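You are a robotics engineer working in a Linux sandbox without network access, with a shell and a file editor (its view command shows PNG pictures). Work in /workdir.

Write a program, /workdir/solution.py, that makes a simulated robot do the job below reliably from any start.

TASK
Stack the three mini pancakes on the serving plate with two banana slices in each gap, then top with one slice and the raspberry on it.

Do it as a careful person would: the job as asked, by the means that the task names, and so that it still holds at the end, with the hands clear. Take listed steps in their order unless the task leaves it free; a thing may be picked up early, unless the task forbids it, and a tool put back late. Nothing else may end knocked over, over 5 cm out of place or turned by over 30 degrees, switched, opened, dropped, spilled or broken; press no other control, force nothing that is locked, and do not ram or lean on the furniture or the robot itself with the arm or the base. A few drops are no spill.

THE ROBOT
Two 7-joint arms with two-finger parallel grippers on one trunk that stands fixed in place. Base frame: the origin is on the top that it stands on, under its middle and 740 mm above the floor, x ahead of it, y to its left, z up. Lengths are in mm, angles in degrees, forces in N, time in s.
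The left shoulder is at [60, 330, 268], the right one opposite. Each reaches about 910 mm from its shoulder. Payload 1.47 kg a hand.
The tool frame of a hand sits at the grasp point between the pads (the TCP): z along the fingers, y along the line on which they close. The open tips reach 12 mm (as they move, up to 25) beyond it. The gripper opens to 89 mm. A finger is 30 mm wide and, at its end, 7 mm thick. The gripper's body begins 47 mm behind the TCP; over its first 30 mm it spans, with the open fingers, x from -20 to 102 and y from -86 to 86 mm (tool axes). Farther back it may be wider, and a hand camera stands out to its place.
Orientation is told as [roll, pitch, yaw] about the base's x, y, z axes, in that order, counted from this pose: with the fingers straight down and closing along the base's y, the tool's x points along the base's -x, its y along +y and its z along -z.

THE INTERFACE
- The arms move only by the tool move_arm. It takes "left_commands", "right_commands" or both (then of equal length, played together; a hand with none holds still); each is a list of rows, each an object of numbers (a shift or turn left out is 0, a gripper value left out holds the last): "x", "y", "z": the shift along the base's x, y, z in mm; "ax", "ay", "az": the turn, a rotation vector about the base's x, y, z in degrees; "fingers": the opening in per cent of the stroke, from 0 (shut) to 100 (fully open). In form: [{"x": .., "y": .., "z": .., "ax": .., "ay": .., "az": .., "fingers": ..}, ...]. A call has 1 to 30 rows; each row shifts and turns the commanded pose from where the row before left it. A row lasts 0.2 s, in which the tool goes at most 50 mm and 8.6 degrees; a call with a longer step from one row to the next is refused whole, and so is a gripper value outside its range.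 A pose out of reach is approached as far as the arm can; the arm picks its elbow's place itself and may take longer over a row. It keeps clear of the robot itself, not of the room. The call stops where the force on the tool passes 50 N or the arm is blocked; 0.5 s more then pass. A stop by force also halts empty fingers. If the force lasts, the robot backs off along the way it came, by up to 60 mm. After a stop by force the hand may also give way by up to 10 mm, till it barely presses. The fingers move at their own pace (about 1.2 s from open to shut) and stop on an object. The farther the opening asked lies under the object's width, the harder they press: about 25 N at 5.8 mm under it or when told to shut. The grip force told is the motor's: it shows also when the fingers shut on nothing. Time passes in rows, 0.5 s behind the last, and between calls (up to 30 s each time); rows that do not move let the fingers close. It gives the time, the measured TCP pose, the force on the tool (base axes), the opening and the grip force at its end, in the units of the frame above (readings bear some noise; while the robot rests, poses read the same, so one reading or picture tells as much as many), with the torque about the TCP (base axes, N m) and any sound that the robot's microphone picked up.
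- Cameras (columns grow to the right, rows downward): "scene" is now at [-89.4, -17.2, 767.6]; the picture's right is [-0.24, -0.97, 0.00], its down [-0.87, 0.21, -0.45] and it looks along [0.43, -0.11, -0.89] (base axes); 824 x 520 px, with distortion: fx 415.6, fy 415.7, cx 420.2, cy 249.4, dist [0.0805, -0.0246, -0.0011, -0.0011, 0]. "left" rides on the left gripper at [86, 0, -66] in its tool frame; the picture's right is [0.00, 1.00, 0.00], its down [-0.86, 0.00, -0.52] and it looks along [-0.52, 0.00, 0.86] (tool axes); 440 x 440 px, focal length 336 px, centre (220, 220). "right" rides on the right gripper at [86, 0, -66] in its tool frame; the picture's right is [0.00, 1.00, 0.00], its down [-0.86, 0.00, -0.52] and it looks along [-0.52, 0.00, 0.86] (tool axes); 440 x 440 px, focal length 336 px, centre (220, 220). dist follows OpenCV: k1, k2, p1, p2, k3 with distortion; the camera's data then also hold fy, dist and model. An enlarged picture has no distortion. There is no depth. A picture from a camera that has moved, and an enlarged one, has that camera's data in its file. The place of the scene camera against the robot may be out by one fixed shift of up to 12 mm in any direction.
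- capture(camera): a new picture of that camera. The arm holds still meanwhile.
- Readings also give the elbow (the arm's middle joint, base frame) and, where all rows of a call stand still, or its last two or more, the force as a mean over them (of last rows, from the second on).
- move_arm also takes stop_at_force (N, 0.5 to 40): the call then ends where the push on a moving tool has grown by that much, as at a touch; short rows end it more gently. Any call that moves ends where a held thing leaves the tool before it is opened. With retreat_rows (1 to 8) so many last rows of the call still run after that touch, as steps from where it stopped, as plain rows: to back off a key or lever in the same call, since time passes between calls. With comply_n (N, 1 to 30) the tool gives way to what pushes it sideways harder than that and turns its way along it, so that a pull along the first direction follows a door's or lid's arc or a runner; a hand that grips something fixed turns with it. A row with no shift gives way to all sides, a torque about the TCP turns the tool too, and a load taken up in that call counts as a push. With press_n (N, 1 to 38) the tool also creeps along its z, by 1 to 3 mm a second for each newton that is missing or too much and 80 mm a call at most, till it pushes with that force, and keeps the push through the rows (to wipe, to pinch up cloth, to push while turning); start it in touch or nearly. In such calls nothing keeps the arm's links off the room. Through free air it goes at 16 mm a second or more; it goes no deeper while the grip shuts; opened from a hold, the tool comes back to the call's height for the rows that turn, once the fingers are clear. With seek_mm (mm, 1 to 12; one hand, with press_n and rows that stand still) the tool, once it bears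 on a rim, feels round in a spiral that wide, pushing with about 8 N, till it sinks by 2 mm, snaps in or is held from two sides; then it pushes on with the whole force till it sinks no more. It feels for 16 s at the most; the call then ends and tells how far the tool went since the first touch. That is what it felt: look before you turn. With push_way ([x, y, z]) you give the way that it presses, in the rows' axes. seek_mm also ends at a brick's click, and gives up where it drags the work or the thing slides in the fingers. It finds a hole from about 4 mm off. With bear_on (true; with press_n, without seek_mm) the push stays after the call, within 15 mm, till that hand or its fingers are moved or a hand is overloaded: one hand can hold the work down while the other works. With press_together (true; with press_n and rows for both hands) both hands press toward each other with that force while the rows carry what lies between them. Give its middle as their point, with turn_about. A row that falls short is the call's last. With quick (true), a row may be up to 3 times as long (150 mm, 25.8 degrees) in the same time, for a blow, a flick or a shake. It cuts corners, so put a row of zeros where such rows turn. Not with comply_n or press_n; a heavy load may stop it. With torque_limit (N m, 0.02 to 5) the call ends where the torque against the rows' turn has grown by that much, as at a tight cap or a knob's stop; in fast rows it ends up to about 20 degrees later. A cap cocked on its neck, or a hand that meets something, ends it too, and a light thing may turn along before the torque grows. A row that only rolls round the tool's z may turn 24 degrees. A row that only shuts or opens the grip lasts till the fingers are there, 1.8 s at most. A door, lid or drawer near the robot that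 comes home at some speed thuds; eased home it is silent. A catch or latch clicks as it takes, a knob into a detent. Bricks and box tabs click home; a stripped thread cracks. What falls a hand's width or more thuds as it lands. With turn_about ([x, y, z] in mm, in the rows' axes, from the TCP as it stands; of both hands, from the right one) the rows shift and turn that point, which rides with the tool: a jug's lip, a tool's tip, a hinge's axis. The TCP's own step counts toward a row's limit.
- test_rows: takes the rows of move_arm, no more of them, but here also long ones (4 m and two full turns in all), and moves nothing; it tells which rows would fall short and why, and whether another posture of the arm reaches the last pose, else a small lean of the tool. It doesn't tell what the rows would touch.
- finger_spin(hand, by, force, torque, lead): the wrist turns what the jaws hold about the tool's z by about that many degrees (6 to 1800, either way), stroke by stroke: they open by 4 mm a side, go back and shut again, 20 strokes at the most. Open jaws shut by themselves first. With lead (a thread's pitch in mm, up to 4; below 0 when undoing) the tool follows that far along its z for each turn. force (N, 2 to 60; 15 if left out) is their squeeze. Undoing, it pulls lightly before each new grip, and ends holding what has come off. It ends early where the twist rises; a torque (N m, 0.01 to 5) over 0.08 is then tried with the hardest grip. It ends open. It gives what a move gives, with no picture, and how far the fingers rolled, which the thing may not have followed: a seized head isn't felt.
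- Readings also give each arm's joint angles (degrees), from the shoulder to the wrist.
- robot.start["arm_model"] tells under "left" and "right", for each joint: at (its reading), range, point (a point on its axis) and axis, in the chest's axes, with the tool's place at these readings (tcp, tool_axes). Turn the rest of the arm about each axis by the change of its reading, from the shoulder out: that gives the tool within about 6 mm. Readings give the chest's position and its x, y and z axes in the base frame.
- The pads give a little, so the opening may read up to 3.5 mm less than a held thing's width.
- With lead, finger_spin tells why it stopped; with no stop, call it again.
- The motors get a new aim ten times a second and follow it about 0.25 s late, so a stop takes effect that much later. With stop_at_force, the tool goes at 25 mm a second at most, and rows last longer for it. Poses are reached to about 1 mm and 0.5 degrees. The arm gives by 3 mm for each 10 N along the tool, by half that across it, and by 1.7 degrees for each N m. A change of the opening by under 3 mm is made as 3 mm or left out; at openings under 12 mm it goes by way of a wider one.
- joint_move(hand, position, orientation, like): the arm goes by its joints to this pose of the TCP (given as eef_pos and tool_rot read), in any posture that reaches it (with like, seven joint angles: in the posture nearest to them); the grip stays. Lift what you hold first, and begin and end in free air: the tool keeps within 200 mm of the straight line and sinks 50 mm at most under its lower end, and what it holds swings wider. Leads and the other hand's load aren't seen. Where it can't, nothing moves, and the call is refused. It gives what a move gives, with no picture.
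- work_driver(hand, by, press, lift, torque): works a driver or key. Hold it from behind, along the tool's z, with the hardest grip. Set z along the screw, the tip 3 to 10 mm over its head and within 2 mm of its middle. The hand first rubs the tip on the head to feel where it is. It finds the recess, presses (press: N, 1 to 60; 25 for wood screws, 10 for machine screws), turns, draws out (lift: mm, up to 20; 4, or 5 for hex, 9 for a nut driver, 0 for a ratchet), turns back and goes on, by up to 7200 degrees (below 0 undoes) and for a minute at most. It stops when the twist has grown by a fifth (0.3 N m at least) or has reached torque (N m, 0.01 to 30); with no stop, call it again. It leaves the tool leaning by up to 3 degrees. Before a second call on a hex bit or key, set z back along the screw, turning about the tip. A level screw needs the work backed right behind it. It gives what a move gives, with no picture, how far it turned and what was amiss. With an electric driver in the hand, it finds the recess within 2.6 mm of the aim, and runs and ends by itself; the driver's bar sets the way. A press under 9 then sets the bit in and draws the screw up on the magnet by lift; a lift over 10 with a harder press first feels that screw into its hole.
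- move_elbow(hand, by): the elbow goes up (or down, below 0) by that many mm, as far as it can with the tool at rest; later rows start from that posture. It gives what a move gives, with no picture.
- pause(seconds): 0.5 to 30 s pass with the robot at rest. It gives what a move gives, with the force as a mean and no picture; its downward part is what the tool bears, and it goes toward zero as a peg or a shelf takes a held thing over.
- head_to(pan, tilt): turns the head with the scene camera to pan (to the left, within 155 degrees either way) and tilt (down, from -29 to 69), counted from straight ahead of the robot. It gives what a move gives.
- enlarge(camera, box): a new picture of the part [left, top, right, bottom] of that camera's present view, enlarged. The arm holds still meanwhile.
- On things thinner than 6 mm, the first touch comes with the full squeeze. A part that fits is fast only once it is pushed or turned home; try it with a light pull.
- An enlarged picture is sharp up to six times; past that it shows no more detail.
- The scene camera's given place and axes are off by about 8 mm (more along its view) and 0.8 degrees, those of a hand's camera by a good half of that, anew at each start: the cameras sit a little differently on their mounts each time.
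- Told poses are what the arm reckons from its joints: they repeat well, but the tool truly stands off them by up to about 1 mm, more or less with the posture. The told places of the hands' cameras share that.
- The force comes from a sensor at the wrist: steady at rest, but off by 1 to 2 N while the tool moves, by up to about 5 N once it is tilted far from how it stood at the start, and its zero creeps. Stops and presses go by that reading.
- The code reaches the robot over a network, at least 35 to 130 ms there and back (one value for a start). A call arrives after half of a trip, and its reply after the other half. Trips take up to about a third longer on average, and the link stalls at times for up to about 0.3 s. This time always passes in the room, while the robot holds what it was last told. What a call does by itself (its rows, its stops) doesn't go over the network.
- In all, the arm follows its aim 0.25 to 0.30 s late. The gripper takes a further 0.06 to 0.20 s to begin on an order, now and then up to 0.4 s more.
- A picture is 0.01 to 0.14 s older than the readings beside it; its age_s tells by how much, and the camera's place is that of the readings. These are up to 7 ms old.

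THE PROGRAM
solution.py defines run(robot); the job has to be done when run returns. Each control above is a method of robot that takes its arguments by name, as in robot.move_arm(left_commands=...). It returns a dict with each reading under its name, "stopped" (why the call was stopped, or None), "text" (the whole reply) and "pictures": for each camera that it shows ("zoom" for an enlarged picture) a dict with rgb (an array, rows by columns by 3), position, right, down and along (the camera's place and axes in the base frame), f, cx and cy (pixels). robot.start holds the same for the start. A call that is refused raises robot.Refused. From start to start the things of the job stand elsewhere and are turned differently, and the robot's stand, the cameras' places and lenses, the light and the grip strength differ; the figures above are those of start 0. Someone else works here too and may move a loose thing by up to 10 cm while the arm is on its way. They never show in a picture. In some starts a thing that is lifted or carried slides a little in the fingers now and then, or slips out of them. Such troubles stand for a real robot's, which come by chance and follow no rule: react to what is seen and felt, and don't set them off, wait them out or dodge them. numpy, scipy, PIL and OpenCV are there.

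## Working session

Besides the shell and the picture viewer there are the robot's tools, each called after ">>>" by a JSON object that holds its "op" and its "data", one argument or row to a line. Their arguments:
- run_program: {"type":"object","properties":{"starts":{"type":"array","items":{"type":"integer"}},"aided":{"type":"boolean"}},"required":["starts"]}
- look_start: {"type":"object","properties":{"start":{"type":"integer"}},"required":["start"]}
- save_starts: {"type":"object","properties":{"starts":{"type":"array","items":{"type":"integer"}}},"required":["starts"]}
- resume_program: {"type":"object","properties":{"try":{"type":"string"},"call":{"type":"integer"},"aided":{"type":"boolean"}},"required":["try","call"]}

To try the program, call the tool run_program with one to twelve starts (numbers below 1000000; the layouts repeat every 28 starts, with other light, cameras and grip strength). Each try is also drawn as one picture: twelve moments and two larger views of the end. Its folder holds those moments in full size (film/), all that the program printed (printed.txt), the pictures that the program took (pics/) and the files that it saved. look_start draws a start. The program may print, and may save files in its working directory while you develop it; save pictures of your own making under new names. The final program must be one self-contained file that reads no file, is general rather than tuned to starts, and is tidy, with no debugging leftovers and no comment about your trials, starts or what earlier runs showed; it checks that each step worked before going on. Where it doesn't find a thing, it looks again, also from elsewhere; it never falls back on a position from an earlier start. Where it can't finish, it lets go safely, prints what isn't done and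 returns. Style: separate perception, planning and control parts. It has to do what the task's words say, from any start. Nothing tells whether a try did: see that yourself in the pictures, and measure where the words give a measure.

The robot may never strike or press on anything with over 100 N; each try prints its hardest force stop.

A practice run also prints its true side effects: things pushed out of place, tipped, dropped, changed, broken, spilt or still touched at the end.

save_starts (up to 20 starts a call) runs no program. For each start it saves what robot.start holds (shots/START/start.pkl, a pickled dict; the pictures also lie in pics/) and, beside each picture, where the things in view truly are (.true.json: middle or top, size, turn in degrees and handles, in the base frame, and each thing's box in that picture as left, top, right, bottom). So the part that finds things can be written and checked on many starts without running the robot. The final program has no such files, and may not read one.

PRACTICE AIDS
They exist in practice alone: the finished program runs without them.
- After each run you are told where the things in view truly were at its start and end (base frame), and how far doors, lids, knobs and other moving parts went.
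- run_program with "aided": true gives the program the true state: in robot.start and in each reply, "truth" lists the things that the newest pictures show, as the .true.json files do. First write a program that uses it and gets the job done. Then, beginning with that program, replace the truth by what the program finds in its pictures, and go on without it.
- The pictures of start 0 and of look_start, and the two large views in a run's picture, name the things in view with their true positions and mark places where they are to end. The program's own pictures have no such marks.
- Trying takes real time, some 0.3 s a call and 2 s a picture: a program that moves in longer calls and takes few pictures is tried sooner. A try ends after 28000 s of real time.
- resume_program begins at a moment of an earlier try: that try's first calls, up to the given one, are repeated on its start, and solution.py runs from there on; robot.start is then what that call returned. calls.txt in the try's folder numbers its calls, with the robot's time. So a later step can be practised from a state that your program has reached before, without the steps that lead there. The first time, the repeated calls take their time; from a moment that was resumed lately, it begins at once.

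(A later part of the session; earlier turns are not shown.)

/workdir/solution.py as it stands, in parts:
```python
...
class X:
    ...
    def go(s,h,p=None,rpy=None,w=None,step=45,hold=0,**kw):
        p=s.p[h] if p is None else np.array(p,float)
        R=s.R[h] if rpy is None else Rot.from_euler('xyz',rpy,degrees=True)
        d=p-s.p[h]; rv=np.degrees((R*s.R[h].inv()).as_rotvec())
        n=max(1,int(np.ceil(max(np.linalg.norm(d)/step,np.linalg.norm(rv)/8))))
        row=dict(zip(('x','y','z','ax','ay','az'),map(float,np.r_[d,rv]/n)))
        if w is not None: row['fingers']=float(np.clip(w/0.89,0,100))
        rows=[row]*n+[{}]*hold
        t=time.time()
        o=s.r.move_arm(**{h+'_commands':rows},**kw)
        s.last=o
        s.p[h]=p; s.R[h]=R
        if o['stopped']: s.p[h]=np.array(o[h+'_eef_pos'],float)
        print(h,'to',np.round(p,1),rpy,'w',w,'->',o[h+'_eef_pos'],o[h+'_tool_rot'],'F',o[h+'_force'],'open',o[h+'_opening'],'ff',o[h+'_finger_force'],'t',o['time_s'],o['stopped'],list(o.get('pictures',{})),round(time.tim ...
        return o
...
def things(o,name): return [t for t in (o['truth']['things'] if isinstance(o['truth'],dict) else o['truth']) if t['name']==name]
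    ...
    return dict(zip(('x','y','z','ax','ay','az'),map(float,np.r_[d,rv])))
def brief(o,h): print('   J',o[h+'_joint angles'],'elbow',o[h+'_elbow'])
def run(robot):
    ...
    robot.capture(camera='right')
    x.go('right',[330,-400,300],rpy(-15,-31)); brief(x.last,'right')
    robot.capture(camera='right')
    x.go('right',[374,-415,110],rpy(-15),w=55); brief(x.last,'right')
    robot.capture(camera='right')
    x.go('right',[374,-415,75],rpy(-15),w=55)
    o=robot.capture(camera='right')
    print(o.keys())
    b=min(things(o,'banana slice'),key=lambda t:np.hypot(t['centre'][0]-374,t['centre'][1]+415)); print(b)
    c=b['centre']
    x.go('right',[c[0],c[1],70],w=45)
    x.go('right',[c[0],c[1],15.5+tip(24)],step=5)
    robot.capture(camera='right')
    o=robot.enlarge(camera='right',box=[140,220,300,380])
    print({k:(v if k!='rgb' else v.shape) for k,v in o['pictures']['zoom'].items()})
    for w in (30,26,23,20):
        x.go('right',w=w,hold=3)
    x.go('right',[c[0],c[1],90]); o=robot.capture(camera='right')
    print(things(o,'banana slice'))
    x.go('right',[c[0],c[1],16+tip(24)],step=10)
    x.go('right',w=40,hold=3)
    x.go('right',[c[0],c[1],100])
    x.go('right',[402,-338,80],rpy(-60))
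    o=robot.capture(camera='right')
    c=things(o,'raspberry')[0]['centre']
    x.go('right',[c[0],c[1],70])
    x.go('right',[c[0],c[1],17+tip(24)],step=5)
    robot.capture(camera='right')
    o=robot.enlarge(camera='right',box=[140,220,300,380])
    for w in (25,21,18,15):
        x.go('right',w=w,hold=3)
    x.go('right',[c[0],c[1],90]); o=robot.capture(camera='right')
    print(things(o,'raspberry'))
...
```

View /workdir/view/a.png

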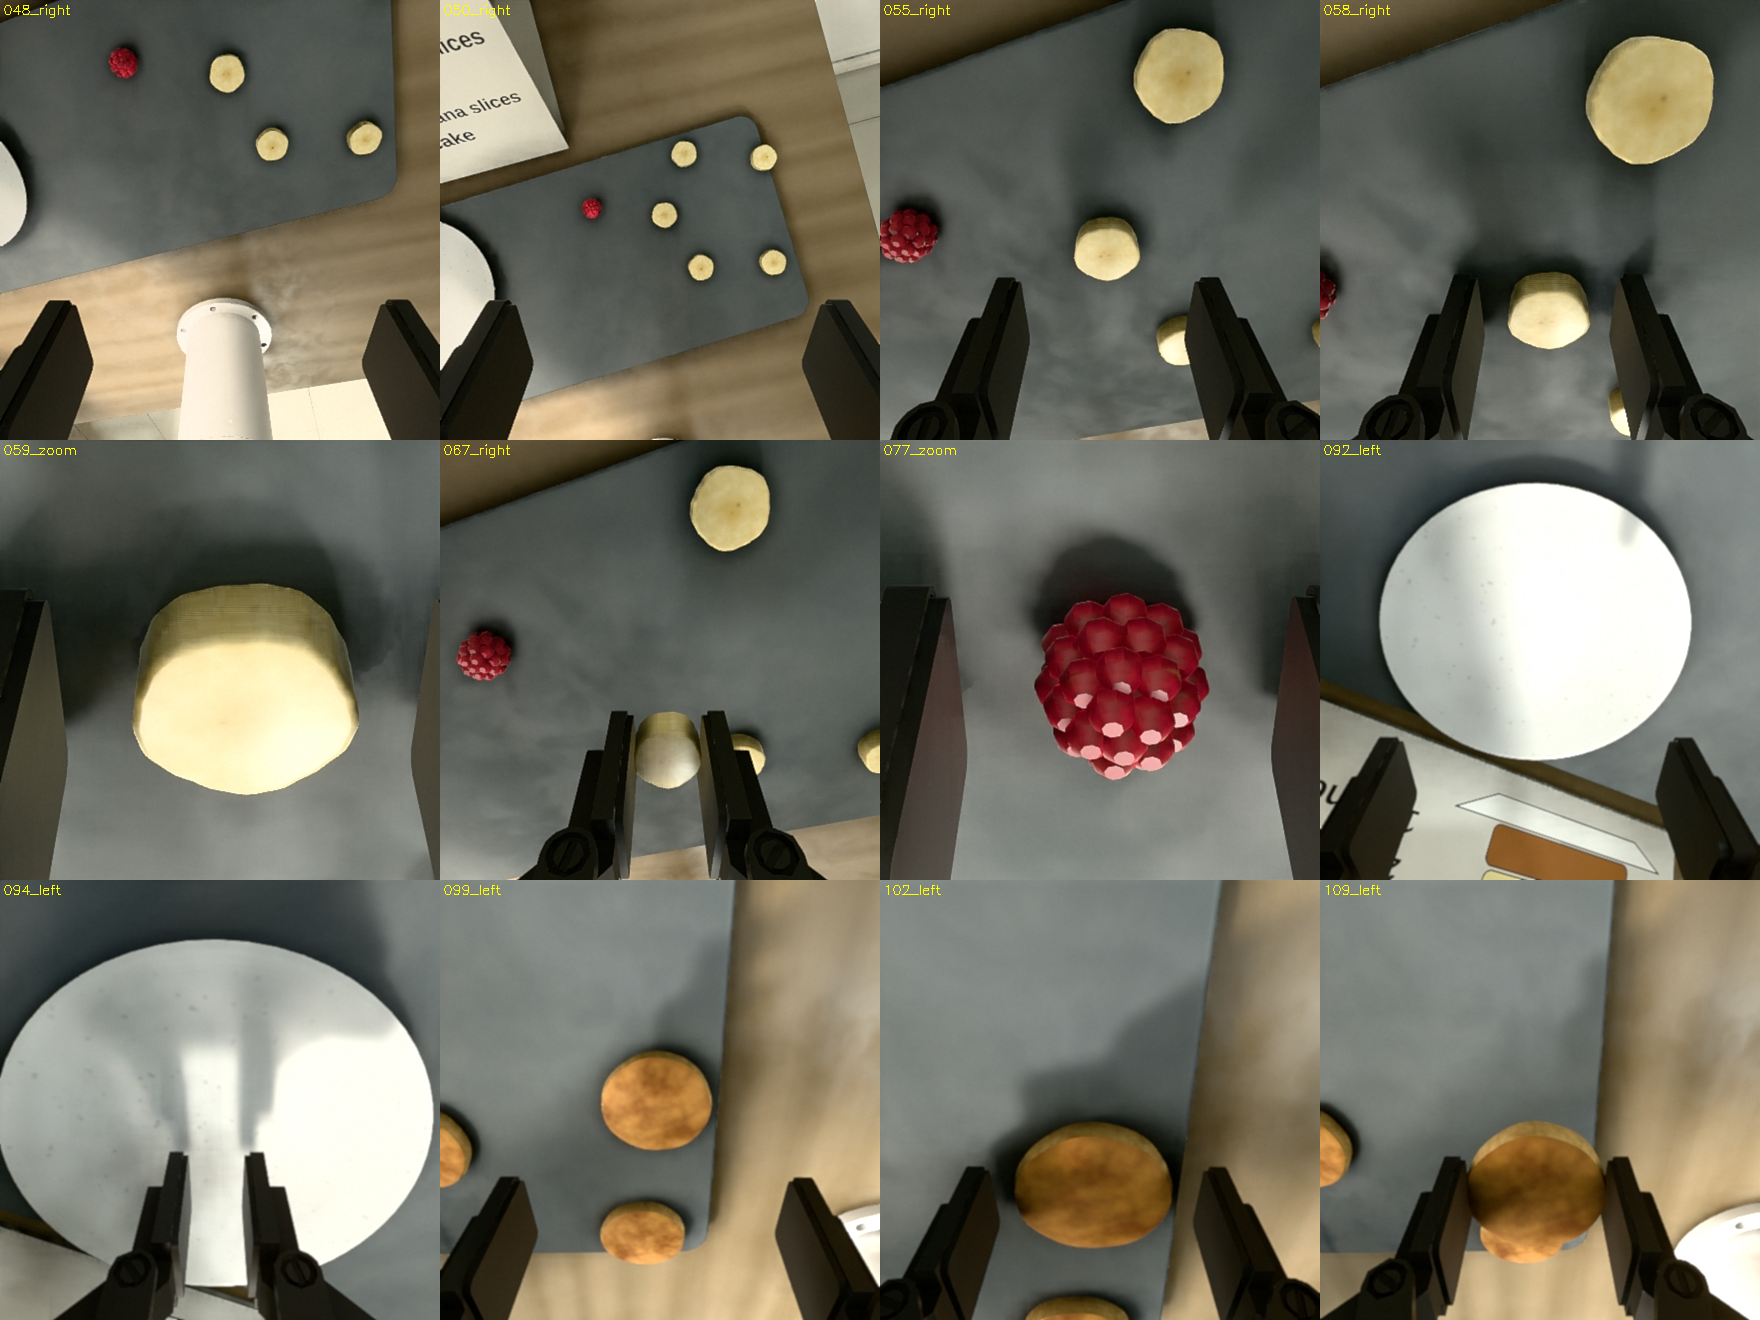

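```bash
cd /workdir; cat > dev/p0_head.py <<'EOF'
"""Stacks three mini pancakes with banana slices between them and a raspberry on top.

Lengths are in mm, angles in degrees, forces in N; places are in the robot's base frame.
Parts: the things and the hand's geometry, perception, planning, control, the job.
"""
from dataclasses import dataclass, field, replace
from itertools import product

import cv2
import numpy as np
from scipy import ndimage
from scipy.optimize import least_squares
from scipy.spatial.transform import Rotation

UP = np.array([0.0, 0.0, 1.0])


# ======================================================================================
# The things and the hand's geometry
# ======================================================================================

@dataclass(frozen=True)
class Kind:
    """A sort of round thing. `squeeze` is the opening at which the fingers hold it lightly."""
    name: str
    radius: float
    height: float
    squeeze: float = 0.0


PANCAKE = Kind("pancake", 29.0, 11.0, 52.0)
SLICE = Kind("banana slice", 13.3, 10.0, 23.5)
BERRY = Kind("raspberry", 10.2, 18.0, 18.0)
PLATE = Kind("plate", 85.0, 14.0)
RECIPE = [(PANCAKE, 1), (SLICE, 2), (PANCAKE, 1), (SLICE, 2), (PANCAKE, 1), (SLICE, 1), (BERRY, 1)]

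BOARD_HALF = np.array([120.0, 430.0])
BOARD_TOP = 14.0
PLATE_FLOOR = 5.0           # the plate's well, above its foot
CARD_GAP = 20.0             # the recipe card's foot stands at least this far behind the board
CARD_SLOPE = 0.7            # and the card leans back by this much per mm of height

STROKE = 89.0
FINGER_HALF = 15.0


@dataclass(eq=False)
class Thing:
    kind: Kind
    centre: np.ndarray
    normal: np.ndarray = field(default_factory=UP.copy)

    @property
    def lean(self):
        return np.degrees(np.arccos(np.clip(self.normal[2], -1, 1)))

    @property
    def half_height(self):
        lean = np.radians(self.lean)
        return self.kind.height / 2 * abs(np.cos(lean)) + self.kind.radius * np.sin(lean)

    @property
    def top(self):
        return self.centre[2] + self.half_height

    @property
    def bottom(self):
        return self.centre[2] - self.half_height


def lying(kind, place, support):
    """A thing of this kind that lies flat at `place` on a support of that height."""
    return Thing(kind, np.array([place[0], place[1], support + kind.height / 2]))


@dataclass
class Board:
    centre: np.ndarray
    turn: float

    def local(self, points):
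        offset = np.asarray(points)[..., :2] - self.centre
        return np.stack([offset @ heading(self.turn)[:2], offset @ heading(self.turn + 90)[:2]], -1)

    def outside(self, points):
        """How far the points lie outside the board's outline (below 0: inside)."""
        over = np.abs(self.local(points)) - BOARD_HALF
        return np.linalg.norm(np.maximum(over, 0), axis=-1) + np.minimum(over.max(-1), 0)


@dataclass(frozen=True, eq=False)
class Pose:
    """A tool pose with a level closing line. The camera's side points to `azimuth`;
    a `tilt` above 0 leans the wrist to that side."""
    place: np.ndarray
    azimuth: float
    tilt: float = 0.0

    @property
    def axes(self):
        out, tilt = heading(self.azimuth), np.radians(self.tilt)
        x = out * np.cos(tilt) - UP * np.sin(tilt)
        z = -out * np.sin(tilt) - UP * np.cos(tilt)
        return np.column_stack([x, heading(self.azimuth - 90), z])

    def shifted(self, shift):
        return replace(self, place=self.place + shift)


def heading(angle):
    return np.array([np.cos(np.radians(angle)), np.sin(np.radians(angle)), 0.0])


def bearing(vector):
    return np.degrees(np.arctan2(vector[1], vector[0]))


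def wrap(angle):
    return (angle + 180.0) % 360.0 - 180.0


def unit(vector):
    return vector / np.linalg.norm(vector, axis=-1, keepdims=True)


def apart(a, b):
    """The level distance between two places."""
    return float(np.hypot(a[0] - b[0], a[1] - b[1]))


def tip_reach(opening):
    """How far the finger tips stand beyond the TCP; they ride on links 55 mm long."""
    return np.sqrt(55.0 ** 2 - (opening / 2 - 9.0) ** 2) - 29.9


def finger_points(opening):
    """Points on the outline of both fingers' ends, in the tool frame."""
    tip, half = tip_reach(opening), opening / 2
    return np.array([(x, side * (half + out), tip - back)
                     for side in (-1, 1) for x in np.linspace(-FINGER_HALF, FINGER_HALF, 5)
                     for out, back in ((0, 0), (7, 0), (0, 12), (9, 12))])


def hand_points(opening):
    """Points on the outline of the rest of the hand and the wrist, in the tool frame."""
    tip, half = tip_reach(opening), opening / 2
    links = [(x, side * (half + out), tip - back) for side in (-1, 1) for x in (-17, 17)
             for out, back in ((14, 25), (26, 42), (42, 60))]
    camera = [(x, y, -47) for x in (40, 70, 102) for y in (-16, 16)]
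    body = [(radius * np.cos(a), radius * np.sin(a), z) for a in np.arange(8) * np.pi / 4
            for radius, z in ((28, -47), (55, -100), (60, -170), (75, -250))]
    return np.array(links + camera + body)

EOF
cat > dev/p2_plan.py <<'EOF'

# ======================================================================================
# Planning
# ======================================================================================

TIP_GAP = 1.5               # the finger tips stay this far above the underside of what they take
SET_GAP = 0.6               # a thing is let go this far above its support
HOVER = 32.0                # height of the last look above a grasp or a place
TRAVEL_HEIGHT = 165.0       # an empty hand clears the finished stack at this height
PAIR_SPACING = 29.0         # between the middles of the two slices of a gap
WRIST_LENGTH = 247.0


@dataclass
class Scene:
    """What is known of the room."""
    board: Board
    plate: Thing
    loose: list
    layers: list = field(default_factory=list)

    @property
    def stacked(self):
        return [thing for layer in self.layers for thing in layer]

    @property
    def floor(self):
        return self.plate.bottom + PLATE_FLOOR

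    def level(self, layer):
        """The height on which that layer of the recipe rests."""
        return self.floor + sum(kind.height for kind, _ in RECIPE[:layer])

    def ground(self, points):
        """The height of the table, the board or the plate's dish under the points."""
        height = np.where(self.board.outside(points) < 0, BOARD_TOP, 0.0)
        radius = np.linalg.norm(np.asarray(points)[..., :2] - self.plate.centre[:2], axis=-1)
        dish = np.interp(radius, [55, PLATE.radius], [self.floor, self.plate.top])
        return np.where(radius < PLATE.radius, dish, height)

    def clearance(self, points, but=(), level=None):
        """The least distance from the points to anything but the given things.
        What ends below `level` is left out, as it carries the thing worked on."""
        level = -1.0 if level is None else level + 2.0
        gaps = []
        if level < 0:
            gaps.append(points[:, 2])
        if level < BOARD_TOP:
            gaps.append(np.maximum(self.board.outside(points), points[:, 2] - BOARD_TOP))
        behind = self.board.local(points)[:, 0] - BOARD_HALF[0] - CARD_GAP
        gaps.append((points[:, 2] * CARD_SLOPE - behind) * 0.8)
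        for thing in [self.plate] + self.loose + self.stacked:
            if thing in but or thing.top < level:
                continue
            radius = np.linalg.norm(points[:, :2] - thing.centre[:2], axis=1)
            over = points[:, 2] - (self.ground(points) if thing is self.plate else thing.top)
            if thing is self.plate and level > self.floor:
                over = np.where(radius < 55, np.inf, over)
            gaps.append(np.maximum(radius - thing.kind.radius, over))
        return min(gap.min() for gap in gaps)


@dataclass
class Transfer:
    """How one arm takes a thing and where it sets it down."""
    arm: object
    pick: Pose
    place: Pose
    cost: float = 0.0


def approach_opening(kind):
    return 2 * kind.radius + 14.0


def grasp_pose(thing, azimuth, tilt):
    """The pose in which the pads hold the thing across its middle, with their lowest corner
    just above its underside."""
    axes = Pose(thing.centre, azimuth, tilt).axes
    across = unit(np.cross(thing.normal, axes[:, 1]))
    across = across if across @ axes[:, 0] - across @ axes[:, 2] * np.sign(-axes[:, 0] @ thing.normal) > 0 else -across
    slant = np.degrees(np.arctan2(-axes[:, 0] @ thing.normal, -axes[:, 2] @ thing.normal))
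    side, share = (1.0 if slant >= 0 else -1.0), 1 - abs(slant) / 45
    corner = (thing.centre + thing.normal * (TIP_GAP - thing.kind.height / 2)
              + across * side * max(FINGER_HALF * share * abs(share), -7.0))
    tip = corner - axes[:, 0] * side * FINGER_HALF
    return Pose(tip - axes[:, 2] * tip_reach(thing.kind.squeeze), azimuth, tilt)


def in_hand(thing, pose):
    """The thing as seen from the tool frame."""
    return Thing(thing.kind, pose.axes.T @ (thing.centre - pose.place), pose.axes.T @ thing.normal)


def carried(held, pose):
    """Where a held thing is when the tool has that pose."""
    return Thing(held.kind, pose.place + pose.axes @ held.centre, pose.axes @ held.normal)


def setting_pose(held, target, azimuth, tilt):
    """The pose that brings a held thing just above the target's support, the fingers clear."""
    pose = Pose(np.zeros(3), azimuth, tilt)
    thing = carried(held, pose)
    tips = (finger_points(held.kind.squeeze) @ pose.axes.T)[:, 2].min()
    height = target.bottom + SET_GAP - min(thing.bottom, tips - 1.0)
    return pose.shifted(np.append(target.centre[:2] - thing.centre[:2], height))


def crowding(scene, pose, thing, opening, level):
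    """The cost of how near the hand comes to other things; infinite where it would touch."""
    fingers = np.vstack([finger_points(opening), finger_points(thing.kind.squeeze)]) @ pose.axes.T + pose.place
    hand = hand_points(opening) @ pose.axes.T + pose.place
    near = scene.clearance(fingers, [thing], level)
    wide = scene.clearance(hand, [thing])
    if near < 1.0 or wide < 5.0 or fingers[:, 2].min() < 1.0:
        return np.inf
    return 12.0 / min(near, 12.0) - 1.0 + 50.0 / min(wide, 25.0) - 2.0


def strain(base, pose):
    """The cost of how awkward a pose is for the arm that stands at `base`."""
    twist = abs(wrap(pose.azimuth - bearing(pose.place[:2] - base)))
    wrist = apart(pose.place - pose.axes[:, 2] * WRIST_LENGTH, base)
    if twist > 140 or not 150 < wrist < 715:
        return np.inf
    return (twist / 90) ** 2 + (max(215 - wrist, 0) / 25) ** 2 + (max(wrist - 560, 0) / 70) ** 2


def pick_options(scene, base, thing):
    """The ways to take the thing, as (cost, pose), cheapest first."""
    if thing.lean > 0:
        downhill = bearing(thing.normal)
        ways = [(azimuth, tilt) for azimuth in (downhill, downhill + 180) for tilt in range(-30, 31, 10)]
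    else:
        outward = bearing(thing.centre[:2] - base)
        ways = product(outward + np.arange(-135, 136, 15), (0, 10, 20))
    options = []
    for azimuth, tilt in ways:
        pose = grasp_pose(thing, azimuth, tilt)
        slant = np.degrees(np.arccos(np.clip(-pose.axes[:, 2] @ thing.normal, -1, 1)))
        cost = strain(base, pose) + slant / 10
        if np.isfinite(cost):
            level = BOARD_TOP if thing.lean > 0 else thing.bottom
            cost += crowding(scene, pose, thing, approach_opening(thing.kind), level)
        if np.isfinite(cost):
            options.append((cost, pose))
    return sorted(options, key=lambda option: option[0])


def place_options(scene, base, held, target):
    """The ways to set a held thing down at the target, as (cost, pose), cheapest first."""
    level_tilt = np.degrees(np.arctan2(-held.normal[0], -held.normal[2]))
    tilt = float(np.clip(level_tilt, -45, 22))
    rest = abs(level_tilt - tilt)
    if rest > 45:
        return []
    options = []
    for azimuth in bearing(target.centre[:2] - base) + np.arange(-135, 136, 15):
        pose = setting_pose(held, target, azimuth, tilt)
        cost = strain(base, pose) + rest / 10
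        if np.isfinite(cost):
            cost += crowding(scene, pose, target, 2 * held.kind.radius + 8, target.bottom)
        if np.isfinite(cost):
            options.append((cost, pose))
    return sorted(options, key=lambda option: option[0])


def transfers(scene, arms, thing, target):
    """The ways for any of the arms to bring the thing to the target, cheapest first."""
    found = []
    for arm in arms:
        placings = {}
        for cost, pick in pick_options(scene, arm.base, thing)[:12]:
            held = in_hand(thing, pick)
            key = round(held.normal[0], 2)
            if key not in placings:
                placings[key] = place_options(scene, arm.base, held, target)[:2]
            found += [Transfer(arm, pick, place, cost + more) for more, place in placings[key]]
    return sorted(found, key=lambda transfer: transfer.cost)


def free_spot(scene, thing, bases):
    """A clear place on the board near the thing, in easy reach of the arm next to it."""
    base = min(bases, key=lambda b: apart(b, thing.centre))
    others = [other for other in scene.loose + [scene.plate] if other is not thing]

    def cost(place):
        room = min(apart(place, other.centre) - other.kind.radius for other in others) - thing.kind.radius
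        return (apart(place, thing.centre) + 8 * max(45 - room, 0)
                + 3 * max(260 - apart(place, base), 0) + 3 * max(apart(place, base) - 480, 0))

    board = scene.board
    places = [board.centre + heading(board.turn)[:2] * a + heading(board.turn + 90)[:2] * b
              for a in np.linspace(-1, 1, 9) * (BOARD_HALF[0] - 55)
              for b in np.linspace(-1, 1, 39) * (BOARD_HALF[1] - 55)]
    return lying(thing.kind, min(places, key=cost), BOARD_TOP)


def next_target(scene, pair_direction):
    """Where the next thing of the recipe belongs, or None when the stack is complete."""
    layers = scene.layers
    unfinished = bool(layers) and len(layers[-1]) < RECIPE[len(layers) - 1][1]
    index = len(layers) - unfinished
    if index == len(RECIPE):
        return None
    kind, count = RECIPE[index]
    place = np.mean([thing.centre for thing in layers[index - 1]], 0) if index else scene.plate.centre
    if kind is PANCAKE and index:
        place = (place + layers[index - 2][0].centre) / 2
    if unfinished:
        first = layers[-1][0].centre
        place = first + heading(bearing(place - first)) * PAIR_SPACING
    elif count == 2:
        place = place + heading(pair_direction) * PAIR_SPACING / 2
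    return lying(kind, place, scene.level(index))


def viewing_pose(pose, held):
    """A pose above a placing pose from which the camera sees past the held thing."""
    return pose.shifted(UP * (HOVER + 10) - heading(pose.azimuth) * (held.kind.radius + 22))


def route(base, start, goal, twist, step):
    """Poses from start to goal: straight, but bent round the arm's foot, rising early and
    sinking late. `twist` is the hand's turn against the arm at the start."""
    length = apart(start.place, goal.place)
    goal_twist = wrap(goal.azimuth - bearing(goal.place[:2] - base))
    keep_off = [min(apart(pose.place, base), 260.0) for pose in (start, goal)]
    rise = goal.place[2] - start.place[2]
    ramp = max(1 - 100 / max(length, 1.0), 0.4) if length > 20 else 1.0
    poses = []
    for share in np.linspace(0, 1, 201):
        offset = start.place[:2] + share * (goal.place[:2] - start.place[:2]) - base
        offset = unit(offset) * max(np.linalg.norm(offset), np.interp(share, [0, 1], keep_off) if length > 20 else 0)
        height = np.interp(share, [0, ramp] if rise > 0 else [1 - ramp, 1], [0, rise])
        poses.append(Pose(np.append(base + offset, start.place[2] + height),
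                          bearing(offset) + twist + share * (goal_twist - twist),
                          start.tilt + share * (goal.tilt - start.tilt)))
    effort = np.cumsum([0] + [max(np.linalg.norm(b.place - a.place) / step,
                                  np.hypot(wrap(b.azimuth - a.azimuth), b.tilt - a.tilt) / 7.5)
                              for a, b in zip(poses, poses[1:])])
    marks = np.linspace(0, effort[-1], max(int(np.ceil(effort[-1])), 1) + 1)[1:-1]
    return [poses[i] for i in np.searchsorted(effort, marks)] + [goal]

EOF
cat > dev/p3_ctrl.py <<'EOF'

# ======================================================================================
# Control
# ======================================================================================

GRIP_FORCE = (1.8, 4.5)     # firm enough to carry, well under what dents soft food
TOUCH_FORCE = 2.5
TOOL_AT_ZERO = np.diag([-1.0, 1.0, -1.0])


class Setback(Exception):
    """A step didn't work out; the job looks again and goes on."""


class Arm:
    """One arm with its gripper and its camera."""

    def __init__(self, robot, side):
        self.robot, self.side = robot, side
        model = robot.start["arm_model"][side]
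        self.base = np.array(model["point"][0][:2], float)
        self.roll_sign = np.sign(model["axis"][-1][2])
        self.outward = np.sign(self.base[1])
        self.reading = robot.start
        self.mount = Mount()

    def read(self, name):
        return self.reading[f"{self.side}_{name}"]

    @property
    def axes(self):
        return Rotation.from_euler("xyz", self.read("tool_rot"), degrees=True).as_matrix() @ TOOL_AT_ZERO

    @property
    def pose(self):
        axes = self.axes
        return Pose(np.array(self.read("eef_pos"), float), bearing(axes[:, 1]) + 90,
                    np.degrees(np.arctan2(-axes[2, 0], -axes[2, 2])))

    @property
    def twist(self):
        """The hand's turn against the arm, on the side to which the last joint is wound."""
        wound = self.roll_sign * self.read("joint angles")[-1]
        return wound + wrap(self.pose.azimuth - bearing(self.pose.place[:2] - self.base) - wound)

    @property
    def rest(self):
        return Pose(np.append(self.base, 260.0) + heading(50 * self.outward) * 310, 50 * self.outward)

    def rows(self, poses):
        rows, place, axes = [], self.pose.place, self.axes
        for pose in poses:
            turn = np.degrees(Rotation.from_matrix(pose.axes @ axes.T).as_rotvec())
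            rows.append(dict(zip(("x", "y", "z", "ax", "ay", "az"), map(float, (*(pose.place - place), *turn)))))
            place, axes = pose.place, pose.axes
        return rows

    def send(self, rows, **options):
        """Plays the rows; gives the reason why they were stopped, or None."""
        for first in range(0, len(rows), 30):
            self.reading = self.robot.move_arm(**{f"{self.side}_commands": rows[first:first + 30]}, **options)
            if self.reading["stopped"]:
                return self.reading["stopped"]
        return None

    def path(self, goals, step):
        poses, start, twist = [], self.pose, self.twist
        for goal in goals:
            poses += route(self.base, start, goal, twist, step)
            start, twist = goal, wrap(goal.azimuth - bearing(goal.place[:2] - self.base))
        return poses

    def reaches(self, goals):
        """Whether the arm could go through these poses from where it is."""
        poses, start, twist = [], self.pose, self.twist
        for goal in goals:
            leg = route(self.base, start, goal, twist, 50.0)
            poses += leg[::-1][::int(np.ceil(len(leg) / 5))][::-1]
            start, twist = goal, wrap(goal.azimuth - bearing(goal.place[:2] - self.base))
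        if len(poses) > 30:
            poses = poses[::-1][::2][::-1]
        reply = self.robot.test_rows(**{f"{self.side}_commands": self.rows(poses)})
        return "fall short" not in reply["text"]

    def move(self, *goals, step=45.0, opening=None):
        """Goes through the poses in free air."""
        rows = self.rows(self.path(goals, step))
        if opening is not None:
            rows[0]["fingers"] = 100.0 * min(opening / STROKE, 1.0)
        stopped = self.send(rows)
        miss = np.linalg.norm(self.pose.place - goals[-1].place)
        if stopped or miss > 6.0:
            raise Setback(f"the {self.side} arm didn't arrive ({stopped or f'{miss:.0f} mm short'})")

    def settle(self, goal):
        """Goes to a pose nearby, and corrects what is left."""
        for _ in range(3):
            self.move(goal, step=15.0)
            if np.linalg.norm(self.pose.place - goal.place) < 0.6:
                break

    def lower(self, goal):
        """Goes slowly to the pose, as far as it can without pressing; gives the way left."""
        self.send(self.rows(self.path([goal], 2.0)), stop_at_force=TOUCH_FORCE)
        return float(np.linalg.norm(self.pose.place - goal.place))

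    def set_opening(self, opening):
        rows = [{"fingers": 100.0 * float(np.clip(opening / STROKE, 0.0, 1.0))}, {}, {}]
        for _ in range(2):
            if not self.send(rows):
                break

    def grip(self, kind):
        """Closes on a thing by feel; tells whether it is held."""
        opening = kind.squeeze + 3.2
        for _ in range(4):
            self.set_opening(opening)
            if self.read("finger_force") >= GRIP_FORCE[0]:
                return True
            opening -= 3.2
        return False

    def holds(self):
        return self.read("finger_force") > 0.7

    def look(self):
        self.reading = self.robot.capture(camera=self.side)
        return View(self.reading["pictures"][self.side], self.pose.place, self.axes, self.read("opening"), self.mount)

EOF
cat > dev/stub_job.py <<'EOF'
import pickle
class Mount: pass
LOG=[]
CUR={}
class View:
    def __init__(s,pic,place,axes,opening,mount):
        LOG.append(dict(pic=pic,place=place,axes=axes,opening=opening,truth=CUR['arm'].reading['truth'],side=CUR['arm'].side,tag=CUR['tag'],item=CUR.get('item')))
KN={'mini pancake':PANCAKE,'banana slice':SLICE,'raspberry':BERRY,'serving plate':PLATE}
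def run(robot):
    try: job(robot)
    finally: pickle.dump(LOG,open('log.pkl','wb'))
def job(robot):
    arms=[Arm(robot,s) for s in('left','right')]
    def look(arm,tag,item=None):
        CUR.update(arm=arm,tag=tag,item=None if item is None else (item.kind.name,item.centre.copy(),item.normal.copy())); arm.look(); return arm.reading['truth']
    def thing(t,board):
        th=Thing(KN[t['name']],np.array(t['centre'],float))
        if t['tilt']>8 and th.kind is not BERRY:
            a=min(t['tilt'],180-t['tilt'])
            l=board.local(th.centre); o=np.abs(l)-BOARD_HALF; k=np.argmax(o)
            d=heading(board.turn+90*k)*np.sign(l[k]); th.normal=d*np.sin(np.radians(a))+UP*np.cos(np.radians(a))
            if a<8: th.normal=UP.copy()
        if th.lean==0 and th.kind is not PLATE: th.centre[2]=max(t['foot_top_z'][0],0)+th.kind.height/2
        if th.kind is BERRY and t['tilt']>20: th.centre[2]=t['centre'][2]+0.5
        return th
    seen=[]
    for arm in arms:
        p=arm.pose
        arm.move(p.shifted([min(330-p.place[0],0),0,max(300-p.place[2],0)]))
        for y in (160,480):
            arm.move(Pose(np.array([330.,y*arm.outward,320]),0,-15))
            seen+=look(arm,'survey')
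        arm.move(arm.rest)
    b=[t for t in seen if t['name']=='plating board'][0]; board=Board(np.array(b['centre'][:2]),b['yaw']+90)
    U={(t['name'],*t['centre']):t for t in seen if t['name'] in KN}
    T=[thing(t,board) for t in U.values()]
    scene=Scene(board,[t for t in T if t.kind is PLATE][0],[t for t in T if t.kind is not PLATE])
    print(len(scene.loose))
    def update(th,truth,tag):
        c=[thing(t,board) for t in truth if KN.get(t['name']) is th.kind]
        others=[o for o in scene.loose+scene.stacked if o is not th]
        c=[x for x in c if not any(np.linalg.norm(x.centre-o.centre)<5 for o in others)] or c
        n=min(c,key=lambda x:np.linalg.norm(x.centre-th.centre)); d=np.linalg.norm(n.centre-th.centre)
        if d>2: print('  MOVED',tag,th.kind.name,th.centre,n.centre,n.lean)
        th.centre,th.normal=n.centre,n.normal
        return d
    fruit=np.mean([t.centre for t in scene.loose if t.kind is SLICE],0)
    pd=bearing(scene.plate.centre[:2]-min((a.base for a in arms),key=lambda b:apart(b,fruit)))
    active=None
    for attempt in range(16):
        target=next_target(scene,pd)
        if target is None: break
        th=min((t for t in scene.loose if t.kind is target.kind),key=lambda t:apart(t.centre,target.centre))
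        stage=th.lean>0
        if stage: target=free_spot(scene,th,[a.base for a in arms])
        import time; t0=time.process_time()
        opts=transfers(scene,arms,th,target)
        print(attempt,th.kind.name,th.centre,round(th.lean),'->',target.centre.round(1),len(opts),round(time.process_time()-t0,2))
        tr=None
        for o in opts[:12]:
            if active is not None and active is not o.arm:
                active.move(active.rest); active=None
            held=in_hand(th,o.pick)
            if o.arm.reaches([o.pick.shifted(UP*100),o.pick,o.pick.shifted(UP*40),viewing_pose(o.place,held),o.place]): tr=o; break
            print('   unreachable',o.arm.side,o.pick,o.place)
        if tr is None: print('NO PLAN'); return
        arm=active=tr.arm
        print('  ',arm.side,round(tr.cost,1),'pick',round(tr.pick.azimuth),tr.pick.tilt,'place',round(tr.place.azimuth),round(tr.place.tilt))
        try:
            hi=tr.pick.shifted(UP*100)
            arm.move(arm.pose.shifted(UP*max(TRAVEL_HEIGHT-arm.pose.place[2],0)),hi.shifted(UP*max(TRAVEL_HEIGHT-hi.place[2],0)),hi,opening=approach_opening(th.kind))
            if update(th,look(arm,'high',th),'high')>5: continue
            if stage:
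                arm.move(replace(hi.shifted(UP*-20),azimuth=bearing(hi.place[:2]-arm.base),tilt=10)); look(arm,'side',th); arm.move(hi)
            pick=grasp_pose(th,tr.pick.azimuth,tr.pick.tilt)
            arm.move(pick.shifted(UP*HOVER))
            if update(th,look(arm,'low',th),'low')>5: continue
            arm.settle(pick.shifted(UP*(th.top+6-th.bottom)))
            left=arm.lower(pick)
            print('   lowered',round(left,1),(arm.pose.place-pick.place).round(1),arm.read('force'),arm.reading['stopped'],arm.read('joint angles'))
            if update(th,look(arm,'down',th),'down')>5: arm.move(hi); continue
            ok=arm.grip(th.kind); held=in_hand(th,arm.pose)
            print('   grip',ok,arm.read('opening'),arm.read('finger_force'),arm.read('force'))
            arm.move(pick.shifted(UP*40),step=15)
            def inh(tag):
                tr_=look(arm,tag,carried(held,arm.pose)); e=carried(held,arm.pose)
                c=min((t for t in tr_ if KN.get(t['name']) is th.kind),key=lambda t:np.linalg.norm(t['centre']-e.centre))
                print('   ',tag,(arm.axes.T@(c['centre']-e.centre)).round(1),'tilt',c['tilt'],'exp',round(e.lean),'ff',arm.read('finger_force'),arm.read('opening'))
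            inh('lift')
            place=setting_pose(held,target,tr.place.azimuth,tr.place.tilt)
            arm.move(viewing_pose(place,held),step=30)
            inh('over')
            update(scene.plate,arm.reading['truth'],'plate')
            arm.move(place.shifted(UP*(HOVER+10)),place.shifted(UP*14),step=20)
            arm.settle(place.shifted(UP*14))
            left=arm.lower(place)
            print('   set',round(left,1),(arm.pose.place-place.place).round(1),arm.read('force'),arm.reading['stopped'],arm.read('joint angles'))
            arm.set_opening(2*th.kind.radius+8)
            arm.move(place.shifted(UP*(HOVER+10)),viewing_pose(place,held),step=20)
            th.centre,th.normal=target.centre.copy(),UP.copy()
            tru=look(arm,'after',th)
            update(th,tru,'after'); print('   err',(th.centre-target.centre).round(1),th.lean)
            if not stage and np.linalg.norm(th.centre-target.centre)<8:
                scene.loose.remove(th)
                L=scene.layers
                if L and len(L[-1])<RECIPE[len(L)-1][1]: L[-1].append(th)
                else: L.append([th])
        except Setback as e:
            print('  SETBACK',e,arm.pose.place,arm.read('finger_force'),arm.reading['text'][-300:])
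            arm.set_opening(approach_opening(th.kind))
            arm.move(arm.pose.shifted(UP*60))
            th.centre=arm.pose.place*[1,1,0]+UP*20
            update(th,look(arm,'lost',th),'lost')
    active.move(active.pose.shifted(UP*60)); look(active,'final'); active.move(active.rest)
EOF
cat dev/p0_head.py dev/p2_plan.py dev/p3_ctrl.py dev/stub_job.py > solution.py; python3 -c "
import solution as s, numpy as np
for w in (89,58,26): print(s.tip_reach(w))
t=s.lying(s.SLICE,[300,-400],14)
for tilt in (0,10,20,-10,-45,-70): 
    p=s.grasp_pose(t,0,tilt); f=s.finger_points(23.5)@p.axes.T+p.place; print(tilt,p.place.round(1),f[f[:,2].argmin()].round(1))
t=s.Thing(s.SLICE,np.array([300,-538,13.3]),np.array([0,-1.,0]))
for az,tilt in ((-90,0),(-90,20),(90,0),(90,-20)): 
    p=s.grasp_pose(t,az,tilt); f=s.finger_points(23.5)@p.axes.T+p.place; print(tilt,p.place.round(1),f[[0,16]].round(1))
"
```

```text
12.108927622589938
21.334753829797997
24.954352607609913
0 [ 300.  -400.    40.5] [ 285.  -388.2   15.5]
10 [ 298.6 -400.    42.8] [ 309.1 -388.2   15.5]
20 [ 299.1 -400.    44.2] [ 304.6 -388.2   15.5]
-10 [ 301.4 -400.    42.8] [ 290.9 -388.2   15.5]
-45 [ 292.9 -400.    43.8] [ 300.  -388.2   15.5]
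-70 [ 286.2 -400.    38.2] [ 304.6 -388.2   15.5]
0 [ 300.  -549.5   31.3] [[ 311.8 -534.5    6.3]
 [ 311.8 -564.5    6.3]]
20 [ 300.  -557.2   27.1] [[ 311.8 -534.5    8.7]
 [ 311.8 -562.7   -1.6]]
0 [ 300.  -549.5   31.3] [[ 288.2 -564.5    6.3]
 [ 288.2 -534.5    6.3]]
-20 [ 300.  -557.2   27.1] [[ 288.2 -562.7   -1.6]
 [ 288.2 -534.5    8.7]]
```

>>> {"op": "run_program", "data": {
  "starts": [1,0],
  "aided": true
}}

```text
start 1: the program crashed; ended at 7 s after 3 calls; force stops 0; side effects: none; picture: runs/005_start1/film.png
truly, at the start (base frame, mm): mini pancake middle [234.0, 175.0, 20.0], turned 112.0 degrees; mini pancake middle [372.0, 206.0, 20.0], turned -24.0 degrees; mini pancake middle [243.0, 281.0, 20.0], turned 20.0 degrees; banana slice middle [406.0, -539.0, 19.0], turned 63.0 degrees; banana slice middle [434.0, -454.0, 19.0], turned 31.0 degrees; banana slice middle [291.0, -519.0, 19.0], turned -134.0 degrees; banana slice middle [306.0, -439.0, 19.0], turned -61.0 degrees; banana slice middle [374.0, -415.0, 19.0], turned 45.0 degrees; raspberry middle [402.0, -338.0, 23.0], turned -113.0 degrees; serving plate middle [359.0, -129.0, 21.0], turned 7.0 degrees; recipe card middle [574.0, -119.0, 133.0], turned -90.0 degrees; plating board middle [329.0, -117.0, 7.0], turned -88.0 degrees
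truly, at the end (base frame, mm): mini pancake middle [234.0, 175.0, 20.0], turned 112.0 degrees; mini pancake middle [372.0, 206.0, 20.0], turned -24.0 degrees; mini pancake middle [243.0, 281.0, 20.0], turned 20.0 degrees; banana slice middle [406.0, -539.0, 19.0], turned 63.0 degrees; banana slice middle [434.0, -454.0, 19.0], turned 31.0 degrees; banana slice middle [291.0, -519.0, 19.0], turned -134.0 degrees; banana slice middle [306.0, -439.0, 19.0], turned -61.0 degrees; banana slice middle [374.0, -415.0, 19.0], turned 45.0 degrees; raspberry middle [402.0, -338.0, 23.0], turned -113.0 degrees; serving plate middle [359.0, -129.0, 21.0], turned 7.0 degrees; plating board middle [329.0, -117.0, 7.0], turned -88.0 degrees; recipe card middle [574.0, -119.0, 133.0], turned -90.0 degrees
Traceback (most recent call last):
  File "solution.py", line 536, in run
    try: job(robot)
         ~~~^^^^^^^
  File "solution.py", line 558, in job
    seen+=look(arm,'survey')
          ~~~~^^^^^^^^^^^^^^
  File "solution.py", line 541, in look
    CUR.update(arm=arm,tag=tag,item=None if item is None else (item.kind.name,item.centre.copy(),item.normal.copy())); arm.look(); return arm.reading['truth']
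                                                                                                                       ~~~~~~~~^^
  File "solution.py", line 525, in look
    return View(self.reading["pictures"][self.side], self.pose.place, self.axes, self.read("opening"), self.mount)
                                                     ^^^^^^^^^
  File "solution.py", line 433, in pose
    axes = self.axes
           ^^^^^^^^^
  File "solution.py", line 429, in axes
    return Rotation.from_euler("xyz", self.read("tool_rot"), degrees=True).as_matrix() @ TOOL_AT_ZERO
                                      ~~~~~~~~~^^^^^^^^^^^^
  File "solution.py", line 425, in read
    return self.reading[f"{self.side}_{name}"]
           ~~~~~~~~~~~~^^^^^^^^^^^^^^^^^^^^^^^
KeyError: 'left_tool_rot'

start 0: the program crashed; ended at 7 s after 3 calls; force stops 0; side effects: none; picture: runs/005_start0/film.png
truly, at the start (base frame, mm): mini pancake middle [231.0, 299.0, 17.0], turned -166.0 degrees; mini pancake middle [185.0, -48.0, 20.0], turned -20.0 degrees; mini pancake middle [340.0, 224.0, 20.0], turned -108.0 degrees; banana slice middle [185.0, -489.0, 19.0], turned 24.0 degrees; banana slice middle [324.0, -374.0, 19.0], turned 0.0 degrees; banana slice middle [361.0, -539.0, 19.0], turned 9.0 degrees; banana slice middle [195.0, -396.0, 19.0], turned -13.0 degrees; banana slice middle [219.0, -536.0, 19.0], turned -164.0 degrees; raspberry middle [269.0, -468.0, 23.0], turned 123.0 degrees; serving plate middle [247.0, -198.0, 21.0], turned -90.0 degrees; recipe card middle [525.0, -78.0, 133.0], turned -91.0 degrees; plating board middle [271.0, -138.0, 7.0], turned -90.0 degrees
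truly, at the end (base frame, mm): mini pancake middle [231.0, 299.0, 17.0], turned -166.0 degrees; mini pancake middle [185.0, -48.0, 20.0], turned -20.0 degrees; mini pancake middle [340.0, 224.0, 20.0], turned -108.0 degrees; banana slice middle [185.0, -489.0, 19.0], turned 24.0 degrees; banana slice middle [324.0, -374.0, 19.0], turned 0.0 degrees; banana slice middle [361.0, -539.0, 19.0], turned 9.0 degrees; banana slice middle [195.0, -396.0, 19.0], turned -13.0 degrees; banana slice middle [219.0, -536.0, 19.0], turned -164.0 degrees; raspberry middle [269.0, -468.0, 23.0], turned 123.0 degrees; serving plate middle [247.0, -198.0, 21.0], turned -90.0 degrees; recipe card middle [525.0, -78.0, 133.0], turned -91.0 degrees; plating board middle [271.0, -138.0, 7.0], turned -90.0 degrees
Traceback (most recent call last):
  File "solution.py", line 536, in run
    try: job(robot)
         ~~~^^^^^^^
  File "solution.py", line 558, in job
    seen+=look(arm,'survey')
          ~~~~^^^^^^^^^^^^^^
  File "solution.py", line 541, in look
    CUR.update(arm=arm,tag=tag,item=None if item is None else (item.kind.name,item.centre.copy(),item.normal.copy())); arm.look(); return arm.reading['truth']
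                                                                                                                       ~~~~~~~~^^
  File "solution.py", line 525, in look
    return View(self.reading["pictures"][self.side], self.pose.place, self.axes, self.read("opening"), self.mount)
                                                     ^^^^^^^^^
  File "solution.py", line 433, in pose
    axes = self.axes
           ^^^^^^^^^
  File "solution.py", line 429, in axes
    return Rotation.from_euler("xyz", self.read("tool_rot"), degrees=True).as_matrix() @ TOOL_AT_ZERO
                                      ~~~~~~~~~^^^^^^^^^^^^
  File "solution.py", line 425, in read
    return self.reading[f"{self.side}_{name}"]
           ~~~~~~~~~~~~^^^^^^^^^^^^^^^^^^^^^^^
KeyError: 'left_tool_rot'
```

```bash
cd /workdir; python3 - <<'EOF'
import re
s=open('dev/p3_ctrl.py').read()
s=s.replace('''        self.reading = self.robot.capture(camera=self.side)
        return View(self.reading["pictures"][self.side], self.pose.place, self.axes, self.read("opening"), self.mount)''','''        self.shot = self.robot.capture(camera=self.side)
        return View(self.shot["pictures"][self.side], self.pose.place, self.axes, self.read("opening"), self.mount)''')
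open('dev/p3_ctrl.py','w').write(s)
s=open('dev/stub_job.py').read()
s=s.replace("CUR['arm'].reading['truth']","CUR['arm'].shot['truth']").replace("return arm.reading['truth']","return arm.shot['truth']").replace("update(scene.plate,arm.reading['truth']","update(scene.plate,arm.shot['truth']")
s=s.replace("def run(robot):","_F=open('log.txt','w')\ndef print(*a):\n    _F.write(' '.join(map(str,a))+'\\n'); _F.flush()\ndef run(robot):")
open('dev/stub_job.py','w').write(s)
EOF
cat dev/p0_head.py dev/p2_plan.py dev/p3_ctrl.py dev/stub_job.py > solution.py
```

```text
(no output)
```

>>> {"op": "run_program", "data": {
  "starts": [1,0],
  "aided": true
}}

```text
start 1: the program ran to its end; ended at 314 s after 252 calls; force stops 0; side effects: none; picture: runs/006_start1/film.png
truly, at the start (base frame, mm): mini pancake middle [234.0, 175.0, 20.0], turned 112.0 degrees; mini pancake middle [372.0, 206.0, 20.0], turned -24.0 degrees; mini pancake middle [243.0, 281.0, 20.0], turned 20.0 degrees; banana slice middle [406.0, -539.0, 19.0], turned 63.0 degrees; banana slice middle [434.0, -454.0, 19.0], turned 31.0 degrees; banana slice middle [291.0, -519.0, 19.0], turned -134.0 degrees; banana slice middle [306.0, -439.0, 19.0], turned -61.0 degrees; banana slice middle [374.0, -415.0, 19.0], turned 45.0 degrees; raspberry middle [402.0, -338.0, 23.0], turned -113.0 degrees; serving plate middle [359.0, -129.0, 21.0], turned 7.0 degrees; recipe card middle [574.0, -119.0, 133.0], turned -90.0 degrees; plating board middle [329.0, -117.0, 7.0], turned -88.0 degrees
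truly, at the end (base frame, mm): mini pancake middle [359.0, -129.0, 25.0], turned 97.0 degrees; mini pancake middle [359.0, -129.0, 45.0], turned -59.0 degrees; mini pancake middle [360.0, -129.0, 66.0], turned -22.0 degrees; banana slice middle [359.0, -128.0, 77.0], turned 129.0 degrees; raspberry middle [359.0, -127.0, 91.0], turned -77.0 degrees; serving plate middle [359.0, -129.0, 21.0], turned 7.0 degrees

start 0: the program ran to its end; ended at 366 s after 276 calls; force stops 0; side effects: banana slice broken; banana slice broken; banana slice broken; banana slice broken; picture: runs/006_start0/film.png
truly, at the start (base frame, mm): mini pancake middle [231.0, 299.0, 17.0], turned -166.0 degrees; mini pancake middle [185.0, -48.0, 20.0], turned -20.0 degrees; mini pancake middle [340.0, 224.0, 20.0], turned -108.0 degrees; banana slice middle [185.0, -489.0, 19.0], turned 24.0 degrees; banana slice middle [324.0, -374.0, 19.0], turned 0.0 degrees; banana slice middle [361.0, -539.0, 19.0], turned 9.0 degrees; banana slice middle [195.0, -396.0, 19.0], turned -13.0 degrees; banana slice middle [219.0, -536.0, 19.0], turned -164.0 degrees; raspberry middle [269.0, -468.0, 23.0], turned 123.0 degrees; serving plate middle [247.0, -198.0, 21.0], turned -90.0 degrees; recipe card middle [525.0, -78.0, 133.0], turned -91.0 degrees; plating board middle [271.0, -138.0, 7.0], turned -90.0 degrees
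truly, at the end (base frame, mm): mini pancake middle [250.0, -198.0, 66.0], turned 31.0 degrees; mini pancake middle [248.0, -198.0, 25.0], turned -50.0 degrees; mini pancake middle [249.0, -198.0, 45.0], turned -143.0 degrees; banana slice middle [249.0, -198.0, 77.0], turned 95.0 degrees; banana slice middle [238.0, -205.0, 35.0], turned 35.0 degrees; banana slice middle [238.0, -206.0, 56.0], turned -73.0 degrees; raspberry middle [249.0, -198.0, 91.0], turned -169.0 degrees; serving plate middle [247.0, -198.0, 21.0], turned -90.0 degrees
```

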